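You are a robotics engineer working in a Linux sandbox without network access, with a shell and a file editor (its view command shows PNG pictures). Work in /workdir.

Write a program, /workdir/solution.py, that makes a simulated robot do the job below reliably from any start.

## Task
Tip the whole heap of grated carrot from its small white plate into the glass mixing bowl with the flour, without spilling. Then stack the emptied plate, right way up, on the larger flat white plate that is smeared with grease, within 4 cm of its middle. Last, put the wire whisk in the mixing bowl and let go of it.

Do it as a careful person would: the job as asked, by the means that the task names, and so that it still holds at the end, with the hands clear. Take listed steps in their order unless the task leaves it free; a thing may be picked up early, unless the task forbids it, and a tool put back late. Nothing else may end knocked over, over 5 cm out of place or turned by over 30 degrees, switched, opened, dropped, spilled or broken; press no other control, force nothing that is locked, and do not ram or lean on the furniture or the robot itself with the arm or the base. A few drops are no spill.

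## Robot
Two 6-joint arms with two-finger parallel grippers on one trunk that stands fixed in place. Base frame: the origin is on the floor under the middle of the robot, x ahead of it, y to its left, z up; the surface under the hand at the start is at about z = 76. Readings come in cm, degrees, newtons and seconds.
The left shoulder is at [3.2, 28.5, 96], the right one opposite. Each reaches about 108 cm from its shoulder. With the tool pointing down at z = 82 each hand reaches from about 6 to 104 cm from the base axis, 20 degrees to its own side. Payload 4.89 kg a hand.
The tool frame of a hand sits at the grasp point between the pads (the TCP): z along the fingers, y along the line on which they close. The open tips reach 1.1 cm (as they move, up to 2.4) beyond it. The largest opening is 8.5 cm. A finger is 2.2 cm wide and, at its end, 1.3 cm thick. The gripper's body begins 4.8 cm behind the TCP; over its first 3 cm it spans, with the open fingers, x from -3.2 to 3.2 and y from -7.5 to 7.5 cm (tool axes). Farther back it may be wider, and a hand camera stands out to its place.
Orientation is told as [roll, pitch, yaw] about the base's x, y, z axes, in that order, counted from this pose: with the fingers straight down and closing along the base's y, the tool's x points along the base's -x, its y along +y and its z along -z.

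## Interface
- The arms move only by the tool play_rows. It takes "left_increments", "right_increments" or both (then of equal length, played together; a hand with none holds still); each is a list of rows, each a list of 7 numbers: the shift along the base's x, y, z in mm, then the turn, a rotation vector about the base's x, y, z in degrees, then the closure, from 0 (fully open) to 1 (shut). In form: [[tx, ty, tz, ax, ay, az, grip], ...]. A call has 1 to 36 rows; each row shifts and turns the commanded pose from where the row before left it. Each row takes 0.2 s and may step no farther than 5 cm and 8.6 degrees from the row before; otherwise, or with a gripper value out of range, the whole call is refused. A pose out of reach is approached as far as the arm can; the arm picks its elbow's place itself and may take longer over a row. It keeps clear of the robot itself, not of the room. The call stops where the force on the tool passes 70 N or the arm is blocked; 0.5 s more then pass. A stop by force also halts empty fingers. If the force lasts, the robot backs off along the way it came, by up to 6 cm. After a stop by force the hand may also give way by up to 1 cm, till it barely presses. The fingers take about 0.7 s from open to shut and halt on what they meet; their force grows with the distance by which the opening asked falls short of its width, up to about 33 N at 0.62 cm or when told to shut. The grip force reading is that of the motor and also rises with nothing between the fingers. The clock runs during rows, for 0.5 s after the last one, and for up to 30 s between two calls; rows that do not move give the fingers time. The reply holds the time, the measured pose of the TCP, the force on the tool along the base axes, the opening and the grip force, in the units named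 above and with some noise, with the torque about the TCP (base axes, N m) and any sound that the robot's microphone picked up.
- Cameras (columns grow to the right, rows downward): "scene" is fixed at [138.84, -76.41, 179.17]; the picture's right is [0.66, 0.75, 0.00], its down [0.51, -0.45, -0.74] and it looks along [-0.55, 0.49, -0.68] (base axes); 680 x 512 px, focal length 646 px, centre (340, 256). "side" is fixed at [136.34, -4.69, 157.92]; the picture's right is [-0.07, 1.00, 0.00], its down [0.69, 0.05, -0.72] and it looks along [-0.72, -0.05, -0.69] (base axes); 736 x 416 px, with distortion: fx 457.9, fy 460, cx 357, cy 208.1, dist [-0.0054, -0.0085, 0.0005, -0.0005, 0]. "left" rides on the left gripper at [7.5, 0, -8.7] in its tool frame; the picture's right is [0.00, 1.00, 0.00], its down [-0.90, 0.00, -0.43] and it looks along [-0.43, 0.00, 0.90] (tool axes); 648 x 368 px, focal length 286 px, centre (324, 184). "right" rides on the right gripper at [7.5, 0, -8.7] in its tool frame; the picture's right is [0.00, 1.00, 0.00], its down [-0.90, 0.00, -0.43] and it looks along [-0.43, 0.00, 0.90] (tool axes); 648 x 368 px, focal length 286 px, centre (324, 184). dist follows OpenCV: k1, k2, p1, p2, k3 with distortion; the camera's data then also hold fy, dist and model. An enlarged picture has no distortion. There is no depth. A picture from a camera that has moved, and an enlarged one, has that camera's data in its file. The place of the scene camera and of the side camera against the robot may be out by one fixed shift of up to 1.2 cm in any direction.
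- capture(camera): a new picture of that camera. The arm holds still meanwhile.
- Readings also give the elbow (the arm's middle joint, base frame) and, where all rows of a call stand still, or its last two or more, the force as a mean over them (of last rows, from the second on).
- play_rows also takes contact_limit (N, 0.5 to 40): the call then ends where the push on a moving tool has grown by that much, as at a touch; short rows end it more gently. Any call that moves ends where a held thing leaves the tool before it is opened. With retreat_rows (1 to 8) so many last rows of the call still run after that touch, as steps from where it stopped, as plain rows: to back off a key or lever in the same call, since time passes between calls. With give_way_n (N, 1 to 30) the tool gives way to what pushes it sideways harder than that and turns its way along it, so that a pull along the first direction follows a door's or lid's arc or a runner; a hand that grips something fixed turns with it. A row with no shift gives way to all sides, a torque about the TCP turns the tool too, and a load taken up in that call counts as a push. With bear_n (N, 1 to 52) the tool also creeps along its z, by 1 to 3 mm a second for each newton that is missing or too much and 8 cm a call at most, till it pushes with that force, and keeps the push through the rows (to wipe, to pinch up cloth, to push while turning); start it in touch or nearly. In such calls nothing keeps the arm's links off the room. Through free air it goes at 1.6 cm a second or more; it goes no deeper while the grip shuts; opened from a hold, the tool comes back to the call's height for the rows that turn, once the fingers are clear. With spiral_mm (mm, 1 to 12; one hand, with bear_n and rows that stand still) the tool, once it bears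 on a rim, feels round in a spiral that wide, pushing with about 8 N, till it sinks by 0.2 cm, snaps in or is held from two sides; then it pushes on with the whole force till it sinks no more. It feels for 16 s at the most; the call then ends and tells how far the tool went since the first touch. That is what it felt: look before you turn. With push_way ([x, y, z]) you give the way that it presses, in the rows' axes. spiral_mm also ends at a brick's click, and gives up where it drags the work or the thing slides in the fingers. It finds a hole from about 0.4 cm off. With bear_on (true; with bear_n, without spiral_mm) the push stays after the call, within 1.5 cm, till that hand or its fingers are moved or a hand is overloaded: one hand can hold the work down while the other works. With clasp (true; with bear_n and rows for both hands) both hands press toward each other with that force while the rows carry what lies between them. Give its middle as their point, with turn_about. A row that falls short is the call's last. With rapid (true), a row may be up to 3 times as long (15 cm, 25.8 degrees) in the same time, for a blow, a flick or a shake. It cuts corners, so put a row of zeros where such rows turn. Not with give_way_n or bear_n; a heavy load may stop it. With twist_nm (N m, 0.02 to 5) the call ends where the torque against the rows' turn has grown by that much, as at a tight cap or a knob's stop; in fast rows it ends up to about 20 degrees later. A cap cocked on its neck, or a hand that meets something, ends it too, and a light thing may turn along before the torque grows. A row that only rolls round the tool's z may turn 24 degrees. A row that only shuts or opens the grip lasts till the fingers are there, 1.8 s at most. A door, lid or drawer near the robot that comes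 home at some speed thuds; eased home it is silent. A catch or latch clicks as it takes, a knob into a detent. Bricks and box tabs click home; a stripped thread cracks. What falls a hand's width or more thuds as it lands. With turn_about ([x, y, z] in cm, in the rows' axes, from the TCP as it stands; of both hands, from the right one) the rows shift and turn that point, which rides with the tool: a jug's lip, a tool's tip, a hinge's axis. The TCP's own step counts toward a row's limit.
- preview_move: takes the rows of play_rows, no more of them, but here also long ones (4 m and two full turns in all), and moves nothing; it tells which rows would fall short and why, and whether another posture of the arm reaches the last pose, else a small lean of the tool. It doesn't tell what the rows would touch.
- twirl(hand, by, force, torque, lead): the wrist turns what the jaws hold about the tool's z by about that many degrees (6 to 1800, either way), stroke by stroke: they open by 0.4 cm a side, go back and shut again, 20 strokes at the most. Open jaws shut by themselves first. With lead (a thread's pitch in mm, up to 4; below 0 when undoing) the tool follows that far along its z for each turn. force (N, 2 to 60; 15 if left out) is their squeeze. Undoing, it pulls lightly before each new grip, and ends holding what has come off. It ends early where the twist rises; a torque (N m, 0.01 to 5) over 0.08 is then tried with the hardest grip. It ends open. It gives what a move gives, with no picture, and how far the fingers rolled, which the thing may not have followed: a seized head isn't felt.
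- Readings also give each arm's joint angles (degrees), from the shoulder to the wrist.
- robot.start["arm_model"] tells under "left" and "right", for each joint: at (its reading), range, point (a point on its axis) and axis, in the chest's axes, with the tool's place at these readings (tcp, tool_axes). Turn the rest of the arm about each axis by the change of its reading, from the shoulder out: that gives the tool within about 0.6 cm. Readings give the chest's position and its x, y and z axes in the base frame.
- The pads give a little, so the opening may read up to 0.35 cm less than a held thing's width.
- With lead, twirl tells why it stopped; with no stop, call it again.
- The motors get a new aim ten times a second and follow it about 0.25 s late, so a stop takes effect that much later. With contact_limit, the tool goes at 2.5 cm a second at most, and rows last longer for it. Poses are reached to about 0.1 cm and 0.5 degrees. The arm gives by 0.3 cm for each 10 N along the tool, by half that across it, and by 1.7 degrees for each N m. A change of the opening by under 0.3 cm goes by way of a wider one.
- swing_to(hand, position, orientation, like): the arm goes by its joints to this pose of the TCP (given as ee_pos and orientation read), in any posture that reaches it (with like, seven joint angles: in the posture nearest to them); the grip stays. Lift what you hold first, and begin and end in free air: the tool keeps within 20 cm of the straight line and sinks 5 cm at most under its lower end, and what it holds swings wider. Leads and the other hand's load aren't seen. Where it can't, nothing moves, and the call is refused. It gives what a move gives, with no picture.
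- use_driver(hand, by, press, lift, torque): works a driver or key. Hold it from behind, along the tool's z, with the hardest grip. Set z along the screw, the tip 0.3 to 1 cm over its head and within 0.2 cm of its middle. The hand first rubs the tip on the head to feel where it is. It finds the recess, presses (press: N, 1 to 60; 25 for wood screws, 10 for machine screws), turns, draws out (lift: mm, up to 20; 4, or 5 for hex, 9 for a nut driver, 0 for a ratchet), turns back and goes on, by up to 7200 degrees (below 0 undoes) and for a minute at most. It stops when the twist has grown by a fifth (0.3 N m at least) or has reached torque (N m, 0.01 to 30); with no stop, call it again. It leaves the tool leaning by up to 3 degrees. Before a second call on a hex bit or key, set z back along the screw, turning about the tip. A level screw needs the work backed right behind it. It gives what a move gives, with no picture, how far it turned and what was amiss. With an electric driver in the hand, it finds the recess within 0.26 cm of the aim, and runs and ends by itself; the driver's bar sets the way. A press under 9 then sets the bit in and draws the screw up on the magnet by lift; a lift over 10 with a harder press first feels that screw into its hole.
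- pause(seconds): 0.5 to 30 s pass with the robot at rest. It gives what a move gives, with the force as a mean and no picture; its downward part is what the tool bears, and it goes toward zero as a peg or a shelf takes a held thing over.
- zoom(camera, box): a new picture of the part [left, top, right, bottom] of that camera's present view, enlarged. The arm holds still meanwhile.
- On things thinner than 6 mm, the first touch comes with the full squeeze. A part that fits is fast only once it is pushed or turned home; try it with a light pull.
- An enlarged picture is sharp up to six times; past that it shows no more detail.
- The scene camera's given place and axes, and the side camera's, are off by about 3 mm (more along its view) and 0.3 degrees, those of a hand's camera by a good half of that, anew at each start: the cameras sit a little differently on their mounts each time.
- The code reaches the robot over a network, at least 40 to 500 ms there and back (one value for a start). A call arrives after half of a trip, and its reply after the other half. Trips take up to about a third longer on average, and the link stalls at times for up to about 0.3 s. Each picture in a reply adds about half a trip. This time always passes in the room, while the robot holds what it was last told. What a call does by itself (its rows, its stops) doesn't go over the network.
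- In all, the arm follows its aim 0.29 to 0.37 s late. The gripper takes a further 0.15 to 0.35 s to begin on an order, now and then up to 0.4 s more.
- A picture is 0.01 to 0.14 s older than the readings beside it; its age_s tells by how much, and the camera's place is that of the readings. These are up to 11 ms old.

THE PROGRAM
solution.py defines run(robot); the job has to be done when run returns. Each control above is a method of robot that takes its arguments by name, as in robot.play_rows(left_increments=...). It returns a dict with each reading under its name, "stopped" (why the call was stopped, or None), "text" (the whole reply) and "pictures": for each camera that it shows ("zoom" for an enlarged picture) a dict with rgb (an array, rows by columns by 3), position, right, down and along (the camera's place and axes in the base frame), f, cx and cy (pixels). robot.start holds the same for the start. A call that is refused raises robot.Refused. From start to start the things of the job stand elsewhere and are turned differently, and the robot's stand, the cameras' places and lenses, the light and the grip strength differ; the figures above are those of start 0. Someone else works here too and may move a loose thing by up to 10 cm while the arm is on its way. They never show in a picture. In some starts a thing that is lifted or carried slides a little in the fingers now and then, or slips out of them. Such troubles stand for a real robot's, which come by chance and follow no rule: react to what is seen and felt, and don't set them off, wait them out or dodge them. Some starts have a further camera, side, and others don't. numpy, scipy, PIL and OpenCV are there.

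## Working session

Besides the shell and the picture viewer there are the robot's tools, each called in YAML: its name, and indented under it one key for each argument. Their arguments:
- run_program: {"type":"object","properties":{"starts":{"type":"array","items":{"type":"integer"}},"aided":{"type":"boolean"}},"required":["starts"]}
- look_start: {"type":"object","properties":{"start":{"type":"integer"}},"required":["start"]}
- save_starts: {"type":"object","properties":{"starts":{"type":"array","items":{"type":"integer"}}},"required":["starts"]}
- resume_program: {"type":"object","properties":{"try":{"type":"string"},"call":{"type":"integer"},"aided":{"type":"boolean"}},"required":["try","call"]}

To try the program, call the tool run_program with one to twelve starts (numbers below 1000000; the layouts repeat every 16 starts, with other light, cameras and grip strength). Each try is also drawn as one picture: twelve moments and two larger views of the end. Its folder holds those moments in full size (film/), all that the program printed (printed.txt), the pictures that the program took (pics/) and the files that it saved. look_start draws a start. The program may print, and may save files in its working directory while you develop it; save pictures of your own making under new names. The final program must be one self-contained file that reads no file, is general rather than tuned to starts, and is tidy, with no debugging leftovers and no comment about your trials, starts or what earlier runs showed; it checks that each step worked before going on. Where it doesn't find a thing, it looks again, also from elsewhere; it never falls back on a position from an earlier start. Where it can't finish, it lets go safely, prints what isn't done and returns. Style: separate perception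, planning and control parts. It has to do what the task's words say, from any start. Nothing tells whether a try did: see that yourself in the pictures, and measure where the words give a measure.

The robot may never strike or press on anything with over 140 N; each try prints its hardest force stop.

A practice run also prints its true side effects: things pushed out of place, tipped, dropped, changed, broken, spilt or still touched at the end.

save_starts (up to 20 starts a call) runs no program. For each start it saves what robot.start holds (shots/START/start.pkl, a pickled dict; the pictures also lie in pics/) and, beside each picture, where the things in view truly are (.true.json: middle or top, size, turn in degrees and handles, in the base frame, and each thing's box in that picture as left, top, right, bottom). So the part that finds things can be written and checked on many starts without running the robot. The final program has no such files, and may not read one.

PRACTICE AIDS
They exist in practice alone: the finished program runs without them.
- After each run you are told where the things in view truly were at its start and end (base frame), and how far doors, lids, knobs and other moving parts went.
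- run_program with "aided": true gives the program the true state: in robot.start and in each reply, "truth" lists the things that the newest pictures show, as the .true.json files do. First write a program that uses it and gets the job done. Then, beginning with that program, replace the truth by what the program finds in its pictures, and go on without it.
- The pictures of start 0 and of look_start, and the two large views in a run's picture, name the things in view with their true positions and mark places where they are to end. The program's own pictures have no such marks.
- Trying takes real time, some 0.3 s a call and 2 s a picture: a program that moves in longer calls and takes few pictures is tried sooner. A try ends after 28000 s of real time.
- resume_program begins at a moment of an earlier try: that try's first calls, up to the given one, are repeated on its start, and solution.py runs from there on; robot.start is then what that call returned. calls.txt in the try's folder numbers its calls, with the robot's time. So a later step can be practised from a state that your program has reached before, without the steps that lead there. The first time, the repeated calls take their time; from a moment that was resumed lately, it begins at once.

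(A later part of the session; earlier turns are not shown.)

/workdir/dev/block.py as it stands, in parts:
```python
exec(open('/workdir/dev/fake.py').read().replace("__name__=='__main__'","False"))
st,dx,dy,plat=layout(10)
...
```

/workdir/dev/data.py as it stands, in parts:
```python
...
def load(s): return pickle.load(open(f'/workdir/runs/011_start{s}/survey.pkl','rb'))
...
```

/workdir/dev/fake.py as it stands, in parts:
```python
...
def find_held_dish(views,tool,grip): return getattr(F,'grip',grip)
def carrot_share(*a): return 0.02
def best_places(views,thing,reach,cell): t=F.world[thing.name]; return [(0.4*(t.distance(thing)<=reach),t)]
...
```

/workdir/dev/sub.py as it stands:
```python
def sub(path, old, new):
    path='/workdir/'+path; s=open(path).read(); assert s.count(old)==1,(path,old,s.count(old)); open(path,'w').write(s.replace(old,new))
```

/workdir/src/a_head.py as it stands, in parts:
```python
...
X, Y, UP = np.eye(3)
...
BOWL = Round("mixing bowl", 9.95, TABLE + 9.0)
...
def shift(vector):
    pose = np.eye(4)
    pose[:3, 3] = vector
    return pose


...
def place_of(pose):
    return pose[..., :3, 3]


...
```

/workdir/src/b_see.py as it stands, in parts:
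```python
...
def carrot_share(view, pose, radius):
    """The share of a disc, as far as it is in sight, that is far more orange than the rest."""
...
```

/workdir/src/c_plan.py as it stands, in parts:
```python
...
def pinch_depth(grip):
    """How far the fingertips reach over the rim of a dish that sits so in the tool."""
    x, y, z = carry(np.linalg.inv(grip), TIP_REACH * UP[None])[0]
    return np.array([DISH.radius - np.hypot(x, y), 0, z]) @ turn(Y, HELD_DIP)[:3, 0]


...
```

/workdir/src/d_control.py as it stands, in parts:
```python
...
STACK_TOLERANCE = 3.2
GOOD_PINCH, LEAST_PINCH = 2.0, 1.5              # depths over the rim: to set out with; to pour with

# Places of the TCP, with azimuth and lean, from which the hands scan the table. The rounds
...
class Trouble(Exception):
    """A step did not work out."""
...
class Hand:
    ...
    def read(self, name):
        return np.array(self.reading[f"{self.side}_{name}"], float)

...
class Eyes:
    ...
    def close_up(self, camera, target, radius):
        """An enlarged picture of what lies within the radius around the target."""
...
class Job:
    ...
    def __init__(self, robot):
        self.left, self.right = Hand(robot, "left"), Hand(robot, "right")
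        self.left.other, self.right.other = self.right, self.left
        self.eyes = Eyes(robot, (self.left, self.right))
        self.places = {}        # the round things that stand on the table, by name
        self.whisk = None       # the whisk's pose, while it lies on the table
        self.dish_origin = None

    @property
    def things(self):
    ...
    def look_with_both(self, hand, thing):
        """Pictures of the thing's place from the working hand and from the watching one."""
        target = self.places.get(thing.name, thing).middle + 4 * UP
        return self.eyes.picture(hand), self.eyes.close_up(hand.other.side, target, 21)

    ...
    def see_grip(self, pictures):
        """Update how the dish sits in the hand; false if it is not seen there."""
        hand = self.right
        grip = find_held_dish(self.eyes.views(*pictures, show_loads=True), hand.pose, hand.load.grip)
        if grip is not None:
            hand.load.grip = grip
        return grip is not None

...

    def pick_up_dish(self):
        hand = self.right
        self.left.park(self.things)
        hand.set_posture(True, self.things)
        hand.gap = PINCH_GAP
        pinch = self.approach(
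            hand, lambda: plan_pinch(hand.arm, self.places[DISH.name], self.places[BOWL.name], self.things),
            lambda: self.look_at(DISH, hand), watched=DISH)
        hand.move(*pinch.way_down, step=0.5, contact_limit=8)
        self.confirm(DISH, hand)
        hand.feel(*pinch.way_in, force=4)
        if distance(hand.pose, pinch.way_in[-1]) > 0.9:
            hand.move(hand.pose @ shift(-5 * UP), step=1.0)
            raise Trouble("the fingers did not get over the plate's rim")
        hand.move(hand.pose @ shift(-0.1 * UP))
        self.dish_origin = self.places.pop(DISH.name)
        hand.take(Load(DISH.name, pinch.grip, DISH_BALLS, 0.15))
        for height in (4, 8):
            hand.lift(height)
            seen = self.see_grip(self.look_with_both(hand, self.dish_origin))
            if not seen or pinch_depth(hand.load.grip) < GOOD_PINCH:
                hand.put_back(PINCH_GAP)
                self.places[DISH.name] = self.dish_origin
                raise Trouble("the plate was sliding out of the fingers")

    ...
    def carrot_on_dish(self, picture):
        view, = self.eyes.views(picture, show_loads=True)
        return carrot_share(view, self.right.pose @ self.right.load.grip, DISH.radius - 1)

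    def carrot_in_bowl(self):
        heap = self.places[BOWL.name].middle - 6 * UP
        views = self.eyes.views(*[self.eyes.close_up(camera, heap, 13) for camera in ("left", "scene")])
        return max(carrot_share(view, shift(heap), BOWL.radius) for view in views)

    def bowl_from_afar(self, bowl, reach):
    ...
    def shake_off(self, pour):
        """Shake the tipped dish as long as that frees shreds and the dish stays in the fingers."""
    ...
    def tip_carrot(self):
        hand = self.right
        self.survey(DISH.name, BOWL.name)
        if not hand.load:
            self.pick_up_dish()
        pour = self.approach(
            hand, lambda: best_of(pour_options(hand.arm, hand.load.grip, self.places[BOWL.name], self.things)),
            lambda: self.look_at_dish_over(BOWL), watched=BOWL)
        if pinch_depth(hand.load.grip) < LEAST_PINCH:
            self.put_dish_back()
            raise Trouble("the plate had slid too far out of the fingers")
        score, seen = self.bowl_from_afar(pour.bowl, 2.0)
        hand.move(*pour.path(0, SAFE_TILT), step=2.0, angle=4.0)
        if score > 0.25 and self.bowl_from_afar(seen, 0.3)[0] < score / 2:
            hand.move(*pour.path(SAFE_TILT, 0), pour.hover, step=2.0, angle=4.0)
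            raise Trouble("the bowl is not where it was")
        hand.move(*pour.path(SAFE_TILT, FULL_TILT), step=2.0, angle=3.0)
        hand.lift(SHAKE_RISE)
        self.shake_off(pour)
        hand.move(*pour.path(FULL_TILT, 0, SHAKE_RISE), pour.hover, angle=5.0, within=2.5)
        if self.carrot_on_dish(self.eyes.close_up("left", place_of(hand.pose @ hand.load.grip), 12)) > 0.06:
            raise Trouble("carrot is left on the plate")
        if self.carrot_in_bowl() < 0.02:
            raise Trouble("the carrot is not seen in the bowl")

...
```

View /workdir/runs/028_start7002/film.png

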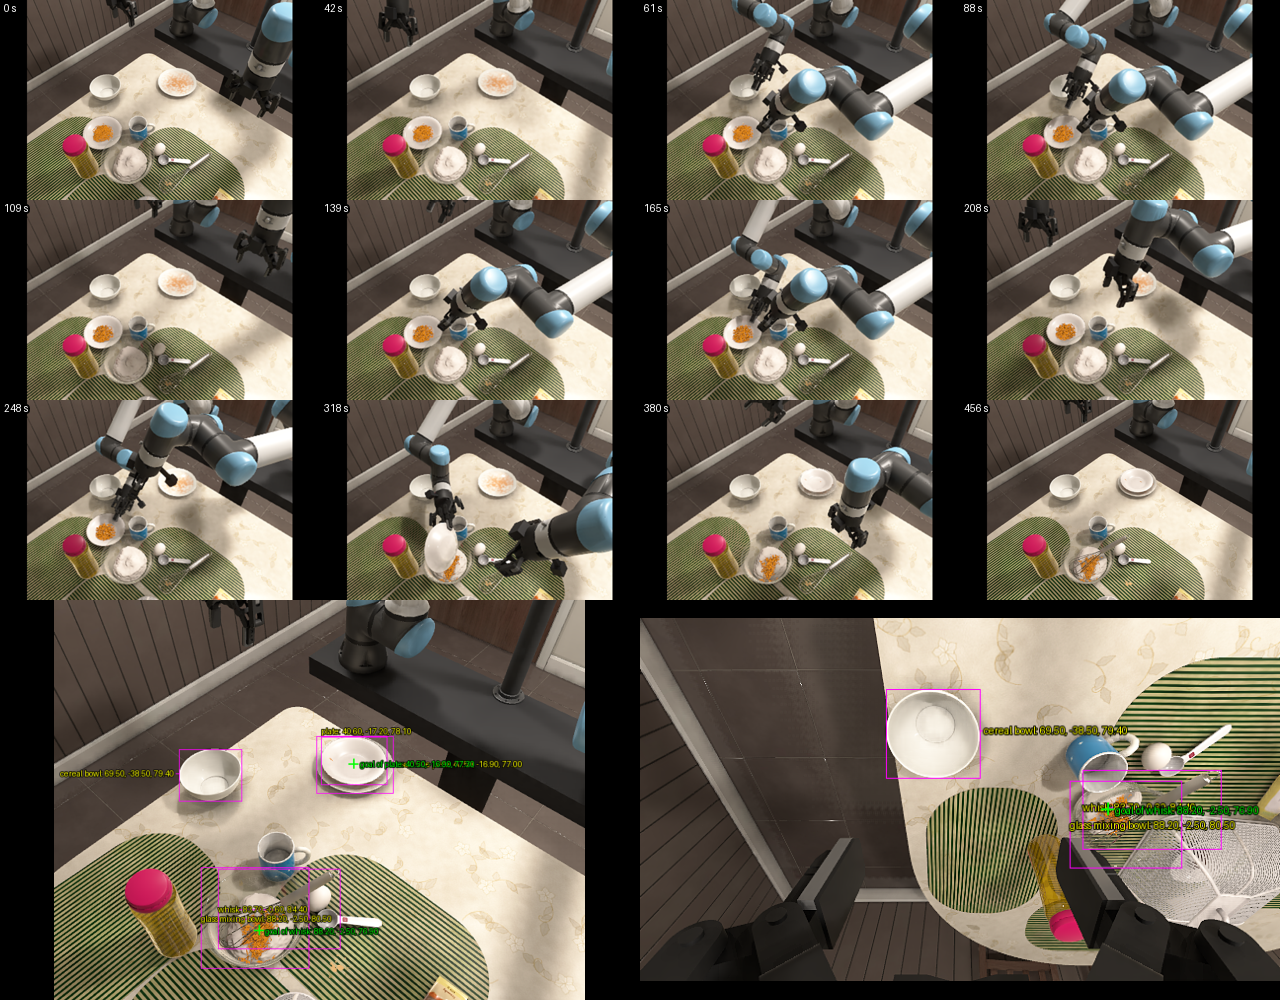

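```bash
cd /workdir/dev; python3 - <<'EOF'
from sub import sub
D='src/d_control.py'
sub(D,'''        heap = self.places[BOWL.name].middle - 6 * UP
        views = self.eyes.views(*[self.eyes.close_up(camera, heap, 13) for camera in ("left", "scene")])
        return max(carrot_share(view, shift(heap), BOWL.radius) for view in views)
''','''        heap = shift(self.places[BOWL.name].middle - 6 * UP)
        views = self.eyes.views(*self.look_with_both(self.right, BOWL))
        return any(carrot_share(view, heap, BOWL.radius) > 0.02 for view in views)
''')
sub(D,'''        self.shake_off(pour)
''','''        self.shake_off(pour)
        landed = self.carrot_in_bowl()
''')
sub(D,'''        if self.carrot_on_dish(self.eyes.close_up("left", place_of(hand.pose @ hand.load.grip), 12)) > 0.06:
            raise Trouble("carrot is left on the plate")
        if self.carrot_in_bowl() < 0.02:
''','''        emptied = self.eyes.close_up("left", place_of(hand.pose @ hand.load.grip), 12)
        if self.carrot_on_dish(emptied) > 0.06:
            raise Trouble("carrot is left on the plate")
        if not landed:
''')
sub(D,'''GOOD_PINCH, LEAST_PINCH = 2.0, 1.5              # depths over the rim: to set out with; to pour with
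''','''GOOD_PINCH, LEAST_PINCH = 2.2, 1.4              # of the fingers over the dish's rim
''')
sub(D,'''        self.dish_origin = None
''','''        self.dish_origin = None
        self.poor_pinches = 0
''')
sub(D,'''    def pick_up_dish(self):''','''    def pinch_is_deep(self, allowance=0.0):
        """Whether the fingers are far enough over the rim; after a poor pinch less will do."""
        wanted = max(LEAST_PINCH, GOOD_PINCH - allowance - 0.2 * self.poor_pinches)
        deep = pinch_depth(self.right.load.grip) >= wanted
        self.poor_pinches += not deep
        return deep

    def pick_up_dish(self):''')
sub(D,'''            seen = self.see_grip(self.look_with_both(hand, self.dish_origin))
            if not seen or pinch_depth(hand.load.grip) < GOOD_PINCH:
''','''            if not (self.see_grip(self.look_with_both(hand, self.dish_origin)) and self.pinch_is_deep()):
''')
sub(D,'''        if pinch_depth(hand.load.grip) < LEAST_PINCH:''','''        if not self.pinch_is_deep(allowance=0.4):''')
sub('dev/fake.py','def carrot_share(*a): return 0.02','def carrot_share(*a): return 0.03')
EOF
cd ..; cat src/a_head.py src/b_see.py src/c_plan.py src/d_control.py > tmp/clean.py; awk 'length>108{print FILENAME":"FNR": "length}' src/*.py; python3 -m pyflakes tmp/clean.py 2>&1 | head -3; python3 - <<'EOF'
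import ast,re,collections
s=open('/workdir/tmp/clean.py').read(); t=ast.parse(s)
names=[n.name for n in ast.walk(t) if isinstance(n,(ast.FunctionDef,ast.ClassDef))]+[x.id for n in t.body if isinstance(n,ast.Assign) for x in ast.walk(n) if isinstance(x,ast.Name) and isinstance(x.ctx,ast.Store)]+[a.name for n in t.body if isinstance(n,(ast.Import,ast.ImportFrom)) for a in n.names]
print([n for n in set(names) if len(re.findall(r'\b'+n+r'\b',s))<2])
EOF
sed -n '/^class Job/,$p' src/d_control.py | sed -n '/---- The dish/,$p'
```

```text
src/b_see.py:114: 109
src/c_plan.py:108: 113
src/c_plan.py:148: 110
src/d_control.py:90: 110
src/d_control.py:204: 111
src/d_control.py:433: 111
src/d_control.py:465: 116
src/d_control.py:484: 118
src/d_control.py:492: 124
src/d_control.py:510: 110
python3.13: No module named pyflakes
['numpy']
    # ---- The dish

    def pinch_is_deep(self, allowance=0.0):
        """Whether the fingers are far enough over the rim; after a poor pinch less will do."""
        wanted = max(LEAST_PINCH, GOOD_PINCH - allowance - 0.2 * self.poor_pinches)
        deep = pinch_depth(self.right.load.grip) >= wanted
        self.poor_pinches += not deep
        return deep

    def pick_up_dish(self):
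        hand = self.right
        self.left.park(self.things)
        hand.set_posture(True, self.things)
        hand.gap = PINCH_GAP
        pinch = self.approach(
            hand, lambda: plan_pinch(hand.arm, self.places[DISH.name], self.places[BOWL.name], self.things),
            lambda: self.look_at(DISH, hand), watched=DISH)
        hand.move(*pinch.way_down, step=0.5, contact_limit=8)
        self.confirm(DISH, hand)
        hand.feel(*pinch.way_in, force=4)
        if distance(hand.pose, pinch.way_in[-1]) > 0.9:
            hand.move(hand.pose @ shift(-5 * UP), step=1.0)
            raise Trouble("the fingers did not get over the plate's rim")
        hand.move(hand.pose @ shift(-0.1 * UP))
        self.dish_origin = self.places.pop(DISH.name)
        hand.take(Load(DISH.name, pinch.grip, DISH_BALLS, 0.15))
        for height in (4, 8):
            hand.lift(height)
            if not (self.see_grip(self.look_with_both(hand, self.dish_origin)) and self.pinch_is_deep()):
                hand.put_back(PINCH_GAP)
                self.places[DISH.name] = self.dish_origin
                raise Trouble("the plate was sliding out of the fingers")

    def set_dish_down(self, placing):
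        """Lower the dish from over its place until it bears, and draw the fingers out."""
        hand = self.right
        if not hand.feel(shift(-2 * UP) @ placing.rest, force=2.5):
            raise Trouble("there is nothing under the plate")
        hand.let_go(2.6, rise=0.6)
        hand.move(shift(placing.onward) @ hand.pose, step=1.0)
        hand.lift(14)

    def put_dish_back(self):
        hand = self.right
        placing = plan_set_down(hand.arm, hand.load.grip, self.dish_origin, self.things, hand.load.taken_at)
        if placing is None:
            raise Trouble("there is no room to put the plate back")
        hand.travel(placing.hover, self.things)
        self.set_dish_down(placing)
        self.places[DISH.name] = self.dish_origin

    def carrot_on_dish(self, picture):
        view, = self.eyes.views(picture, show_loads=True)
        return carrot_share(view, self.right.pose @ self.right.load.grip, DISH.radius - 1)

    def carrot_in_bowl(self):
        heap = shift(self.places[BOWL.name].middle - 6 * UP)
        views = self.eyes.views(*self.look_with_both(self.right, BOWL))
        return any(carrot_share(view, heap, BOWL.radius) > 0.02 for view in views)

    def bowl_from_afar(self, bowl, reach):
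        """The score and the place that the fixed camera gives the bowl."""
        views = self.eyes.views(self.eyes.close_up("scene", self.places[BOWL.name].middle, 14))
        return best_places(views, bowl, reach, 0.1)[0]

    def shake_off(self, pour):
        """Shake the tipped dish as long as that frees shreds and the dish stays in the fingers."""
        hand, shares = self.right, [1.0, 1.0]
        for stroke in SHAKES:
            pictures = self.look_with_both(hand, BOWL)
            self.see_grip(pictures)
            shares.append(self.carrot_on_dish(pictures[0]))
            loose = distance(hand.load.grip, pour.grip) > 3.5 or pinch_depth(hand.load.grip) < 1.2
            if loose or not 0.003 < shares[-1] < 0.85 * shares[-3]:
                return
            hand.shake(stroke)

    def tip_carrot(self):
        hand = self.right
        self.survey(DISH.name, BOWL.name)
        if not hand.load:
            self.pick_up_dish()
        pour = self.approach(
            hand, lambda: best_of(pour_options(hand.arm, hand.load.grip, self.places[BOWL.name], self.things)),
            lambda: self.look_at_dish_over(BOWL), watched=BOWL)
        if not self.pinch_is_deep(allowance=0.4):
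            self.put_dish_back()
            raise Trouble("the plate had slid too far out of the fingers")
        score, seen = self.bowl_from_afar(pour.bowl, 2.0)
        hand.move(*pour.path(0, SAFE_TILT), step=2.0, angle=4.0)
        if score > 0.25 and self.bowl_from_afar(seen, 0.3)[0] < score / 2:
            hand.move(*pour.path(SAFE_TILT, 0), pour.hover, step=2.0, angle=4.0)
            raise Trouble("the bowl is not where it was")
        hand.move(*pour.path(SAFE_TILT, FULL_TILT), step=2.0, angle=3.0)
        hand.lift(SHAKE_RISE)
        self.shake_off(pour)
        landed = self.carrot_in_bowl()
        hand.move(*pour.path(FULL_TILT, 0, SHAKE_RISE), pour.hover, angle=5.0, within=2.5)
        emptied = self.eyes.close_up("left", place_of(hand.pose @ hand.load.grip), 12)
        if self.carrot_on_dish(emptied) > 0.06:
            raise Trouble("carrot is left on the plate")
        if not landed:
            raise Trouble("the carrot is not seen in the bowl")

    def stack_dish(self):
        hand = self.right
        self.survey(DISH.name, PLATTER.name, BOWL.name)
        if not hand.load:
            off = self.places[DISH.name].distance(self.places[PLATTER.name])
            if off < PLATTER.radius:
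                self.places[DISH.name] = STACKED_DISH.at(self.places[DISH.name].middle)
            if off < STACK_TOLERANCE:
                return
            self.pick_up_dish()
        placing = self.approach(
            hand, lambda: plan_set_down(hand.arm, hand.load.grip, STACKED_DISH.at(self.places[PLATTER.name].middle),
                                        self.things, hand.load.taken_at),
            lambda: self.look_at_dish_over(PLATTER), watched=PLATTER)
        hand.move(shift(5 * UP) @ placing.rest, step=1.5)
        self.confirm(PLATTER, hand)
        self.set_dish_down(placing)
        platter, views = self.places[PLATTER.name], self.eyes.views(*self.look_with_both(hand, PLATTER))
        dish = find_round(views, STACKED_DISH.at(platter.middle), NEARBY)
        self.places[PLATTER.name] = platter = find_round(views, platter, NEARBY) or platter
        if dish is None or dish.distance(platter) > STACK_TOLERANCE:
            raise Trouble("the plate is not seen in the middle of the greasy plate")
        self.places[DISH.name] = dish

    # ---- The whisk

    def relocate_whisk(self, views):
        before, self.whisk = self.whisk, find_whisk(views, place_of(self.whisk), NEARBY)
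        if self.whisk is None:
            raise Trouble("the whisk is no longer in sight")
        return np.linalg.norm(carry(self.whisk, WHISK_BALLS[:, :3]) - carry(before, WHISK_BALLS[:, :3]), axis=1).max()

    def pick_up_whisk(self):
        hand = self.left
        self.right.gap = hand.gap = OPENING
        self.right.park(self.things)
        pick = self.approach(
            hand, lambda: plan_pick(hand.arm, self.whisk, self.places[BOWL.name], self.things),
            lambda: self.relocate_whisk(self.eyes.views(self.eyes.close_up("left", carry(self.whisk, 7 * X[None])[0], 16))))
        hand.gap = WHISK_GAP
        hand.travel(pick.way_down[0], self.things)
        hand.move(*pick.way_down[1:], step=0.5, contact_limit=8)
        score, seen = fit_whisk(self.eyes.views(self.eyes.picture(hand)), self.whisk)
        if score < 0.7 * WHISK_PROOF or abs((np.linalg.inv(self.whisk) @ seen)[1, 3]) > 0.9:
            raise Trouble("the whisk is not where it was")
        hand.feel(*pick.way_in, force=4)
        if distance(hand.pose, pick.way_in[-1]) > 0.9:
            raise Trouble("the fingers did not get around the whisk's handle")
        grip = np.linalg.inv(hand.pose) @ self.whisk
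        hand.take(Load(WHISK, grip, WHISK_BALLS, 1.2))
        hand.lift(16)

    def lay_whisk(self):
        """Rest the handle on the rim, slide the wires up to the far wall, and let go."""
        hand = self.left
        lay = self.approach(
            hand, lambda: best_of(lay_options(hand.arm, hand.load.grip, self.places[BOWL.name], self.things)),
            lambda: self.look_at(BOWL, hand), watched=BOWL)
        self.whisk = None
        hand.move(shift(2.5 * UP) @ lay.rest, step=0.5, angle=3.0, contact_limit=8)
        self.confirm(BOWL, hand)
        if not hand.feel(shift(-2 * UP) @ lay.rest, force=1.5, step=0.08):
            raise Trouble("the bowl's rim was not felt")
        hand.move(shift(0.2 * UP) @ hand.pose)
        hand.feel(shift(lay.onward) @ hand.pose, force=1.5, step=0.08)
        hand.let_go(3.0)
        hand.move(hand.pose @ shift(-10 * UP), step=1.0)

    def whisk_in_bowl(self):
        hand, bowl = self.left, self.places[BOWL.name]
        outward, hand.gap = azimuth_of(bowl.middle - hand.arm.base), OPENING
        reach = hand.reach(self.things, self.right.reach().swept([self.right.pose]))
        hand.travel(plan_look(reach, bowl.middle - 5 * heading(outward), outward, 30, 38), self.things)
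        self.watch(self.right, BOWL)
        views = self.eyes.views(*self.look_with_both(hand, BOWL))
        return any(fit_whisk(views, settled_whisk(bowl, outward + aside))[0] >= WHISK_PROOF
                   for aside in sorted(range(-60, 61, 12), key=abs))

    def put_whisk(self):
        self.survey(BOWL.name)
        if not self.left.load:
            if self.whisk is None and self.whisk_in_bowl():
                return
            self.survey(WHISK)
            self.pick_up_whisk()
        self.lay_whisk()
        if not self.whisk_in_bowl():
            raise Trouble("the whisk is not seen in the bowl")

    def clear_hands(self):
        if self.right.load:
            self.put_dish_back()
        if self.left.load:
            self.left.travel(shift(16 * UP) @ self.left.load.taken_at, self.things)
            self.left.put_back(WHISK_GAP)
        self.left.park(self.things)
        self.right.park(self.things)


def run(robot):
    Job(robot).run()
```

```bash
cd /workdir && ls && wc -l src/* && cat src/a_head.py && cat src/b_see.py
```

```text
dev
old
pics
runs
shots
solution.py
src
start0
tmp
  206 src/a_head.py
  246 src/b_see.py
  283 src/c_plan.py
  554 src/d_control.py
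 1289 total
"""Tip the grated carrot into the mixing bowl, stack its plate, put the whisk in the bowl.

Lengths are in cm and angles in degrees, in the robot's base frame. A pose is a 4 x 4 matrix.
The file has four parts: geometry, perception, planning and control.
"""
from contextlib import suppress
from dataclasses import dataclass, replace
from itertools import product

import cv2
import numpy as np
from scipy import fft
from scipy.spatial.transform import Rotation

# ======================================================================================
# Geometry: the things of the job, poses and the arms
# ======================================================================================

TABLE = 76.0
X, Y, UP = np.eye(3)


@dataclass(frozen=True)
class Round:
    """An upright round thing, told by its rim: radius, height over the floor and middle."""
    name: str
    radius: float
    z: float
    x: float = 0.0
    y: float = 0.0

    @property
    def middle(self):
        return np.array([self.x, self.y, self.z])

    def distance(self, other):
        return float(np.hypot(self.x - other.x, self.y - other.y))

    def at(self, point):
        return replace(self, x=float(point[0]), y=float(point[1]))


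DISH = Round("carrot plate", 8.45, TABLE + 3.05)
PLATTER = Round("greasy plate", 9.9, TABLE + 2.0)
BOWL = Round("mixing bowl", 9.95, TABLE + 9.0)
OBSTACLES = (Round("mug", 4.2, TABLE + 9.0), Round("white bowl", 7.6, TABLE + 7.0),
             Round("bottle", 4.3, TABLE + 22.3))
STACKED_DISH = replace(DISH, z=DISH.z + 0.55)
DISH_DEPTH, DISH_FOOT = 3.0, 4.4            # from its rim down to its foot; the foot's radius
BOWL_INSIDE = 8.3                           # radius of the bowl's wall at half its height

# The whisk's frame lies in the middle of its handle, with x towards the wires.
WHISK = "whisk"
HANDLE_RADIUS, BULB_RADIUS, WHISK_TIP = 0.92, 2.9, 19.5
WHISK_RISE, HANDLE_HEIGHT = 5.0, TABLE + 1.5    # as it lies, propped up by its wires

OPENING, LINK_RADIUS = 8.5, 4.5
TIP_REACH = 2.4                             # of the shut fingers, beyond the TCP
PAD_MIDDLE = 1.2 * UP
TOOL_DOWN = np.diag([-1.0, 1.0, -1.0, 1.0])


def shift(vector):
    pose = np.eye(4)
    pose[:3, 3] = vector
    return pose


def turn(axis, angle):
    pose = np.eye(4)
    pose[:3, :3] = Rotation.from_rotvec(np.radians(angle) * np.asarray(axis, float)).as_matrix()
    return pose


def heading(azimuth):
    return np.array([np.cos(np.radians(azimuth)), np.sin(np.radians(azimuth)), 0.0])


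def azimuth_of(vector):
    return float(np.degrees(np.arctan2(vector[1], vector[0])))


def place_of(pose):
    return pose[..., :3, 3]


def distance(a, b):
    return float(np.linalg.norm(place_of(a) - place_of(b)))


def carry(poses, points):
    """Points of a frame, told in the base frame for one pose or for a stack of them."""
    return points @ np.swapaxes(poses[..., :3, :3], -1, -2) + poses[..., None, :3, 3]


def step_between(a, b):
    """The shift and the rotation vector, both in base axes, that lead from a to b."""
    spin = Rotation.from_matrix(b[:3, :3] @ a[:3, :3].T).as_rotvec(degrees=True)
    return place_of(b) - place_of(a), spin


def densify(poses, step=2.0, angle=5.0):
    """A path through the poses whose steps are no longer than the given ones."""
    path = [poses[0]]
    for a, b in zip(poses, poses[1:]):
        move, spin = step_between(a, b)
        count = max(1, int(np.ceil(max(np.linalg.norm(move) / step, np.linalg.norm(spin) / angle))))
        share = np.arange(1, count + 1)[:, None] / count
        part = np.tile(np.eye(4), (count, 1, 1))
        part[:, :3, :3] = Rotation.from_rotvec(share * spin, degrees=True).as_matrix() @ a[:3, :3]
        part[:, :3, 3] = place_of(a) + share * move
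        path.extend(part)


def eased(poses, step, angle):
    """Like densify, but gathering and losing speed gently, and ending at rest."""
    fine = densify(poses, step / 8, angle / 8)
    index, last = [0], len(fine) - 1
    while index[-1] < last:
        pace = min(8, 2 * len(index), max(1, int(np.sqrt(4 * (last - index[-1])) - 1)))
        index.append(min(last, index[-1] + pace))
    return fine[index + [last]]


def circle(radius, count=72):
    angle = np.linspace(0, 2 * np.pi, count, endpoint=False)
    return radius * np.stack([np.cos(angle), np.sin(angle), 0 * angle], axis=1)


def balls(points, radius):
    points = np.atleast_2d(np.asarray(points, float))
    return np.column_stack([points, np.full(len(points), radius)])


def carry_balls(pose, spheres):
    return np.column_stack([carry(pose, spheres[:, :3]), spheres[:, 3]])


def gripper_balls(width):
    """Spheres (x, y, z, radius) that cover the gripper, its camera and the wrist."""
    half, back = width / 2, 1.3 * (width / OPENING) ** 2
    fingers = [[0, side * y, z - back, radius] for side in (-1, 1) for y, z, radius in (
        (half + 0.6, 1.4, 1.3), (half + 0.6, -0.6, 1.4), (half + 2.2, -2.7, 1.9),
        (5.3 + width / 9, -6.8, 1.9))]
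    body = [[0, 0, -6.0, 2.6], [0, 0, -8.0, 3.6], [0, 0, -11.5, 4.0], [0, 0, -16, 4.1],
            [0, 0, -21, 4.2], [0, 0, -26, 4.3], [8.0, 0, -9.8, 2.4], [5.0, 0, -11, 1.5]]
    return np.array(fingers + body)


DISH_BALLS = np.vstack([balls(circle(DISH.radius - 0.2, 24), 0.3),
                        balls(circle(6.4, 16) - 1.1 * UP, 0.4),
                        balls(circle(DISH_FOOT, 12) - (DISH_DEPTH - 0.3) * UP, 0.3)])
WHISK_BALLS = np.vstack([balls(np.outer([-6.5, -3, 0, 3, 6], X), 1.1), balls(9.5 * X, 1.7),
                         balls(np.outer([13, 16.6], X), BULB_RADIUS)])


class Kinematics:
    """Closed-form joint angles and link places of one arm, from the robot's arm model."""

    def __init__(self, start, side):
        model = start["arm_model"][side]
        point, axis = np.array(model["point"]), np.array(model["axis"])
        self.mirror = np.array([1.0, -1.0 if side == "left" else 1.0, 1.0])
        self.base = point[0] + np.array(start["chest position"])
        self.limits = np.delete(np.array(model["range"]), 2, axis=0)
        self.upper = np.linalg.norm(np.cross(point[3] - point[1], axis[1]))
        self.fore = np.linalg.norm(np.cross(point[4] - point[3], axis[1]))
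        self.offset = abs((point[5] - point[0]) @ axis[1])
        self.wrist = abs((point[6] - point[5]) @ axis[5])
        self.tool = abs((np.array(model["tcp"]) - point[5]) @ axis[6])

    def solve(self, poses, wrist_over):
        """Joint angles, their least distance from a limit or singularity, and link spheres.

        With wrist_over the wrist hangs over a level tool and so stays clear of the table.
        """
        tool_x, tool_z = poses[:, :3, 0] * self.mirror, poses[:, :3, 2] * self.mirror
        centre = (place_of(poses) - self.base) * self.mirror - self.tool * tool_z
        span = np.hypot(centre[:, 0], centre[:, 1])
        q1 = np.arctan2(centre[:, 1], centre[:, 0]) - np.arcsin(np.minimum(1, self.offset / span))
        out = np.stack([np.cos(q1), np.sin(q1), 0 * q1], axis=1)
        across = np.cross(UP, out)
        q5 = np.arccos(np.clip((tool_z * across).sum(1), -1, 1)) * (-1 if wrist_over else 1)
        sign = np.sign(q5)
        slant = np.arctan2(-sign * tool_z[:, 2], sign * (tool_z * out).sum(1))
        link = np.sin(slant)[:, None] * out + np.cos(slant)[:, None] * UP
        joint = centre - self.wrist * link - self.offset * across
        far, high = (joint * out).sum(1), joint[:, 2]
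        bend = (far ** 2 + high ** 2 - self.upper ** 2 - self.fore ** 2) / (2 * self.upper * self.fore)
        q3 = np.arccos(np.clip(bend, -1, 1))
        q2 = np.arctan2(far, high) - np.arctan2(self.fore * np.sin(q3),
                                                self.upper + self.fore * np.cos(q3))
        q6 = np.arctan2((np.cross(-link, tool_x) * tool_z).sum(1), -(link * tool_x).sum(1))
        joints = np.degrees(np.stack([q1, q2, q3, np.pi / 2 + q2 + q3 - slant, q5, q6], axis=1))
        wrap = self.limits[3].mean() - 180
        joints[:, 3] = (joints[:, 3] - wrap) % 360 + wrap
        slack = np.minimum(joints - self.limits[:, 0], self.limits[:, 1] - joints).min(axis=1)
        slack = np.minimum.reduce([slack, np.abs(joints[:, 4]) - 8, 172 - np.abs(joints[:, 4]),
                                   (joints[:, 2] - 12) * 0.7, (span - 22) * 3])
        slack = np.where(bend > 1, slack - 100 * (bend - 1), slack)
        elbow = self.upper * (np.sin(q2)[:, None] * out + np.cos(q2)[:, None] * UP)
        links = [centre - reach * link for reach in (5.0, 10.0, 13.0)]
        links += [joint + reach * across for reach in (8.0, 3.0, -2.0)]
        links += [joint + share * (elbow - joint) for share in np.arange(1, 7) / 6]
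        return joints, slack, np.stack(links, axis=1) * self.mirror + self.base


# ======================================================================================
# Perception: outlines of known size, found where the lines of several pictures agree
# ======================================================================================

FAINTEST_LINE = 0.002       # in the logarithm of brightness
GREY, REDNESS = (1 / 3, 1 / 3, 1 / 3), (0.5, -0.5, 0.0)     # weights of red, green and blue
BALL_SKIN = np.array([way for way in product((-1, 0, 1), repeat=3) if any(way)], float)
BALL_SKIN /= np.linalg.norm(BALL_SKIN, axis=1, keepdims=True)


def camera_pose(picture):
    pose = shift(picture["position"])
    pose[:3, :3] = np.column_stack([picture["right"], picture["down"], picture["along"]])
    return pose


def skins(spheres):
    """A cloud of points on the surface of each sphere."""
    return spheres[:, None, :3] + spheres[:, None, 3:] * BALL_SKIN


class Grid:
    """A square raster around the origin of a pose: columns go along its x, rows along its y."""

    def __init__(self, pose, reach, cell):
        self.pose, self.cell, self.half = pose, cell, int(np.ceil(reach / cell))
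        self.size = 2 * self.half + 1
        self.x, self.y = np.meshgrid(*[cell * np.arange(-self.half, self.half + 1)] * 2)

    def place(self, index):
        return carry(self.pose, np.array([[self.x.flat[index], self.y.flat[index], 0.0]]))[0]

    def peaks(self, scores, count, apart=3.0):
        """The best places that lie apart from each other, as indices into the scores."""
        scores = scores.copy()
        for _ in range(count):
            index = scores.argmax()
            yield index
            scores[np.hypot(self.x - self.x.flat[index], self.y - self.y.flat[index]) < apart] = -1.0


class View:
    """One picture with its camera, less the parts that the given clouds of points hide."""

    def __init__(self, picture, blockers=()):
        self.pose = pose = camera_pose(picture)
        lens = np.array([[picture["f"], 0, picture["cx"] - 0.5],
                         [0, picture["f"], picture["cy"] - 0.5], [0, 0, 1]])
        self.eye, self.focal, self.matrix = place_of(pose), picture["f"], lens @ pose[:3, :3].T
        self.log = np.log(picture["rgb"].astype(np.float32) + 12)
        self.clear = np.ones(self.log.shape[:2], np.uint8)
        for cloud in blockers:
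            pixels, depth = self.project(cloud)
            if (depth > 1).mean() > 0.7:
                outline = cv2.convexHull(np.clip(pixels[depth > 1], -3e4, 3e4).astype(np.int32))
                cv2.fillConvexPoly(self.clear, outline, 0)

    def project(self, points):
        ray = (points - self.eye) @ self.matrix.T
        return ray[..., :2] / np.maximum(ray[..., 2:], 1e-3), ray[..., 2]

    def plan(self, image, grid):
        """The image as it falls on the grid, and where the grid is in sight."""
        stride = grid.cell * self.focal / np.linalg.norm(place_of(grid.pose) - self.eye)
        if stride > 1.5:
            image = cv2.GaussianBlur(image, (0, 0), 0.35 * stride)
        warp = self.matrix @ np.column_stack([grid.cell * grid.pose[:3, :2], grid.place(0) - self.eye])
        size, flags, steps = (grid.size, grid.size), cv2.WARP_INVERSE_MAP, np.arange(grid.size)
        ahead = warp[2, 0] * steps + warp[2, 1] * steps[:, None] + warp[2, 2] > 1
        sight = cv2.warpPerspective(self.clear, warp, size, flags=flags | cv2.INTER_NEAREST) * ahead
        return (cv2.warpPerspective(image, warp, size, flags=flags | cv2.INTER_LINEAR,
                                    borderMode=cv2.BORDER_REPLICATE), sight.astype(np.float32))


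class Lines:
    """For each place of a plane and each direction: how much a line stands out there.

    The filters are long and thin, so a faint outline shows even where stripes cross it.
    """

    def __init__(self, views, grid, directions, width, length, shade=GREY):
        self.grid, self.directions = grid, directions
        size = fft.next_fast_len(grid.size + 16)
        u, v = np.meshgrid(*[2 * np.pi * fft.fftfreq(size, grid.cell).astype(np.float32)] * 2)
        bands = []
        for angle in np.arange(directions, dtype=np.float32) * np.float32(np.pi / directions):
            across = (u * np.cos(angle) + v * np.sin(angle)) * float(width)
            along = (v * np.cos(angle) - u * np.sin(angle)) * float(length)
            bands.append(np.maximum(across, 0) ** 1.5 * np.exp(-(across ** 2 + along ** 2) / 2))
        box = (2 * int(1.8 / grid.cell) + 1,) * 2
        self.strength = np.zeros((directions, grid.size, grid.size), np.float32)
        self.sight = np.zeros((grid.size, grid.size), np.float32)
        for view in views:
            image, sight = view.plan(view.log @ np.float32(shade), grid)
            sight = cv2.erode(sight, np.ones((5, 5)))
            if not sight.any():
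                continue
            spectrum = fft.fft2(np.pad(image, (0, size - grid.size), mode="edge"))
            for plane, band in zip(self.strength, bands):
                energy = np.abs(fft.ifft2(spectrum * band))[:grid.size, :grid.size]
                usual = cv2.blur(cv2.blur(energy, box), box)
                excess = sight * (energy - usual) / (energy + usual + FAINTEST_LINE)
                plane += excess - sight * (excess.sum() / sight.sum())
            self.sight += sight

    def along(self, strokes, window, azimuth=0.0):
        """The mean strength on strokes (x, y, normal), for each place of a smaller grid."""
        total, sight = np.zeros((2, window.size, window.size), np.float32)
        corners = np.rint(strokes[:, :2] @ turn(UP, azimuth)[:2, :2].T / window.cell).astype(int)
        for (column, row), normal in zip(corners + self.grid.half - window.half, strokes[:, 2]):
            part = np.s_[row:row + window.size, column:column + window.size]
            total += self.strength[round((normal + azimuth) / 180 * self.directions) % self.directions][part]
            sight += self.sight[part]
        return total / (sight + 0.4 * len(strokes))

    def around(self, loops, eye):
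        """The mean strength on each closed curve in space, as it is seen from the eye."""
        grid, inward = self.grid, np.linalg.inv(self.grid.pose)
        loops, eye = carry(inward, loops), carry(inward, eye[None])[0]
        flat = (eye + (loops - eye) * eye[2] / (eye[2] - loops[..., 2:]))[..., :2]
        way_x, way_y = (np.roll(flat, 1, axis=1) - np.roll(flat, -1, axis=1)).T
        normal = np.rint(np.arctan2(way_x, -way_y) / np.pi * self.directions).astype(int)
        column, row = np.clip(np.rint(flat / grid.cell).astype(int) + grid.half, 0, grid.size - 1).T
        total = self.strength[normal % self.directions, row, column].sum(axis=0)
        return total / (self.sight[row, column].sum(axis=0) + 0.2 * len(row))


def ring_strokes(radius, count):
    return circle(radius, count) + np.outer(np.arange(count) * 360 / count, UP)


# For each thing: the score that proves it, and its rings as (depth, radius, line width, shade).
OUTLINES = {"carrot plate": (0.34, [(0.25, 8.4, 0.1, GREY)]),
            "greasy plate": (0.25, [(0.0, 9.9, 0.1, GREY)]),
            "mixing bowl": (0.30, [(0.1, 9.95, 0.1, GREY), (7.75, 7.2, 0.25, GREY)]),   # rim, flour
            "mug": (0.38, [(0.2, 3.8, 0.2, GREY)]),
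            "white bowl": (0.36, [(0.3, 7.4, 0.2, GREY)]),
            "bottle": (0.28, [(0.3, 3.8, 0.25, REDNESS)])}                              # its cap


def best_places(views, thing, reach, cell, count=1):
    """Where, within reach of the thing, its rings are best seen, as (score, thing)."""
    window, scores = Grid(shift(thing.middle), reach, cell), 0.0
    for depth, radius, width, shade in OUTLINES[thing.name][1]:
        width = max(width, cell)
        directions = 24 if width < 0.15 else 12
        grid = Grid(shift(thing.middle - depth * UP), reach + radius + 2, cell)
        lines = Lines(views, grid, directions, width, 0.8, shade)
        scores += lines.along(ring_strokes(radius, 4 * directions), window)
    scores = cv2.GaussianBlur(scores, (0, 0), 1.0)
    return [(float(scores.flat[index]), thing.at(window.place(index)))
            for index in window.peaks(scores, count)]


def find_round(views, thing, reach, in_view=True):
    """The thing where it clearly stands, within reach of the given place; else None.

    A fair score will do where it leads that of any other place, or confirms the given place.
    A thing that may well be out of view needs both a high score and such a lead.
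    """
    fits = [best_places(views, rough, 1.0, 0.1)[0]
            for _, rough in best_places(views, thing, reach, 0.22, count=2)]
    (rival, _), (score, found) = sorted(fits, key=lambda fit: fit[0])
    proof, lead = OUTLINES[thing.name][0], 1.5 * rival * (found.distance(thing) > 1.0)
    needed = min(proof, max(0.6 * proof, lead)) if in_view else max(proof, lead)
    return found if score >= needed else None


def slid(grip, amounts):
    """Poses of the dish in the tool, turned about the pads (x, y, z) and drawn out of them."""
    poses = np.tile(shift(PAD_MIDDLE), (len(amounts), 1, 1))
    poses[:, :3, :3] = Rotation.from_rotvec(amounts[:, :3], degrees=True).as_matrix()
    poses[:, 2, 3] += amounts[:, 3]
    return poses @ shift(-PAD_MIDDLE) @ grip


def find_held_dish(views, tool, grip):
    """How the dish sits in the tool, near the given grip; None if its rim is not seen."""
    rim = circle(DISH.radius - 0.1, 90) - 0.1 * UP
    steps = np.array(list(product(*[np.linspace(-1, 1, count) for count in (13, 13, 5, 9)])))
    best, span = np.zeros(4), np.array([20.0, 24.0, 6.0, 2.0])
    for width in (0.3, 0.2, 0.1, 0.1):
        trials = best + span * steps
        rims, scores = carry(tool @ slid(grip, trials), rim), 0.0
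        for view in views:
            facing = Grid(shift(place_of(tool @ grip) - view.eye) @ view.pose, 16, 0.09)
            scores += Lines([view], facing, 24, width, 0.6).around(rims, view.eye) / len(views)
        best, span = trials[scores.argmax()], 0.45 * span
    return slid(grip, best[None])[0] if scores.max() > 0.25 else None


def carrot_share(view, pose, radius):
    """The share of a disc, as far as it is in sight, that is far more orange than the rest."""
    disc = np.zeros_like(view.clear)
    outline = view.project(carry(pose, circle(radius)))[0]
    cv2.fillConvexPoly(disc, cv2.convexHull(np.clip(outline, -3e4, 3e4).astype(np.int32)), 1)
    colours = view.log[disc & view.clear > 0]
    if not len(colours):
        return 0.0
    redness = colours[:, :1] - colours[:, 1:]
    return float(np.all(redness > np.percentile(redness, 30, axis=0) + (0.2, 0.5), axis=1).mean())


WHISK_PROOF = 0.32
HANDLE_SIDES = np.array(list(product(np.linspace(-4.8, 4.8, 7), (-HANDLE_RADIUS, HANDLE_RADIUS), [90])))
HANDLE_INSIDE = np.array(list(product(np.linspace(-5, 5, 6), [0], (-45, -22, 0, 22, 45))))
WIRES = np.array([[x, slope * (x - 5.0), 90 + np.degrees(np.arctan(slope))]
                  for x, slope in product((7.5, 9, 10.5, 12, 13.5), (-0.27, -0.11, 0.11, 0.27))])


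def whisk_scores(views, window, azimuths):
    """Scores of the handle and of the wires, for each azimuth and each place of the window."""
    grid = Grid(window.pose, window.half * window.cell + 15, window.cell)
    long = Lines(views, grid, 36 if window.cell < 0.15 else 24, window.cell, 0.9)
    short = Lines(views, grid, 8, window.cell, 0.45)
    handle = [long.along(HANDLE_SIDES, window, azimuth) - 0.7 * short.along(HANDLE_INSIDE, window, azimuth)
              for azimuth in azimuths]
    return np.array(handle), np.array([long.along(WIRES, window, azimuth) for azimuth in azimuths])


def fit_whisk(views, whisk):
    """The whisk's pose close to the given one, in that pose's plane, and its score."""
    window, azimuths = Grid(whisk, 2.2, 0.11), np.arange(-7.5, 7.6, 1.5)
    handle, wires = whisk_scores(views, window, azimuths)
    best, index = divmod(int((handle + wires).argmax()), window.size ** 2)
    pose = whisk @ shift([window.x.flat[index], window.y.flat[index], 0]) @ turn(UP, azimuths[best])
    return float(min(handle[best].flat[index], 2.5 * wires[best].flat[index])), pose


def lying_whisk(place, azimuth):
    return shift([place[0], place[1], HANDLE_HEIGHT]) @ turn(UP, azimuth) @ turn(Y, -WHISK_RISE)


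def find_whisk(views, around, reach):
    """The whisk's pose on the table, within reach of the given place; else None."""
    window = Grid(shift([*around[:2], HANDLE_HEIGHT + 0.3]), reach, 0.2)
    azimuths = np.arange(0, 360, 7.5)
    handle, wires = whisk_scores(views, window, azimuths)
    scores, fits = handle + 1.5 * wires, []
    for index in window.peaks(scores.max(axis=0), 3, apart=4.0):
        azimuth = azimuths[scores.reshape(len(azimuths), -1)[:, index].argmax()]
        fits += [fit_whisk(views, lying_whisk(window.place(index), azimuth + back)) for back in (0, 180)]
    score, pose = max(fits, key=lambda fit: fit[0])
    return pose if score >= WHISK_PROOF else None
```

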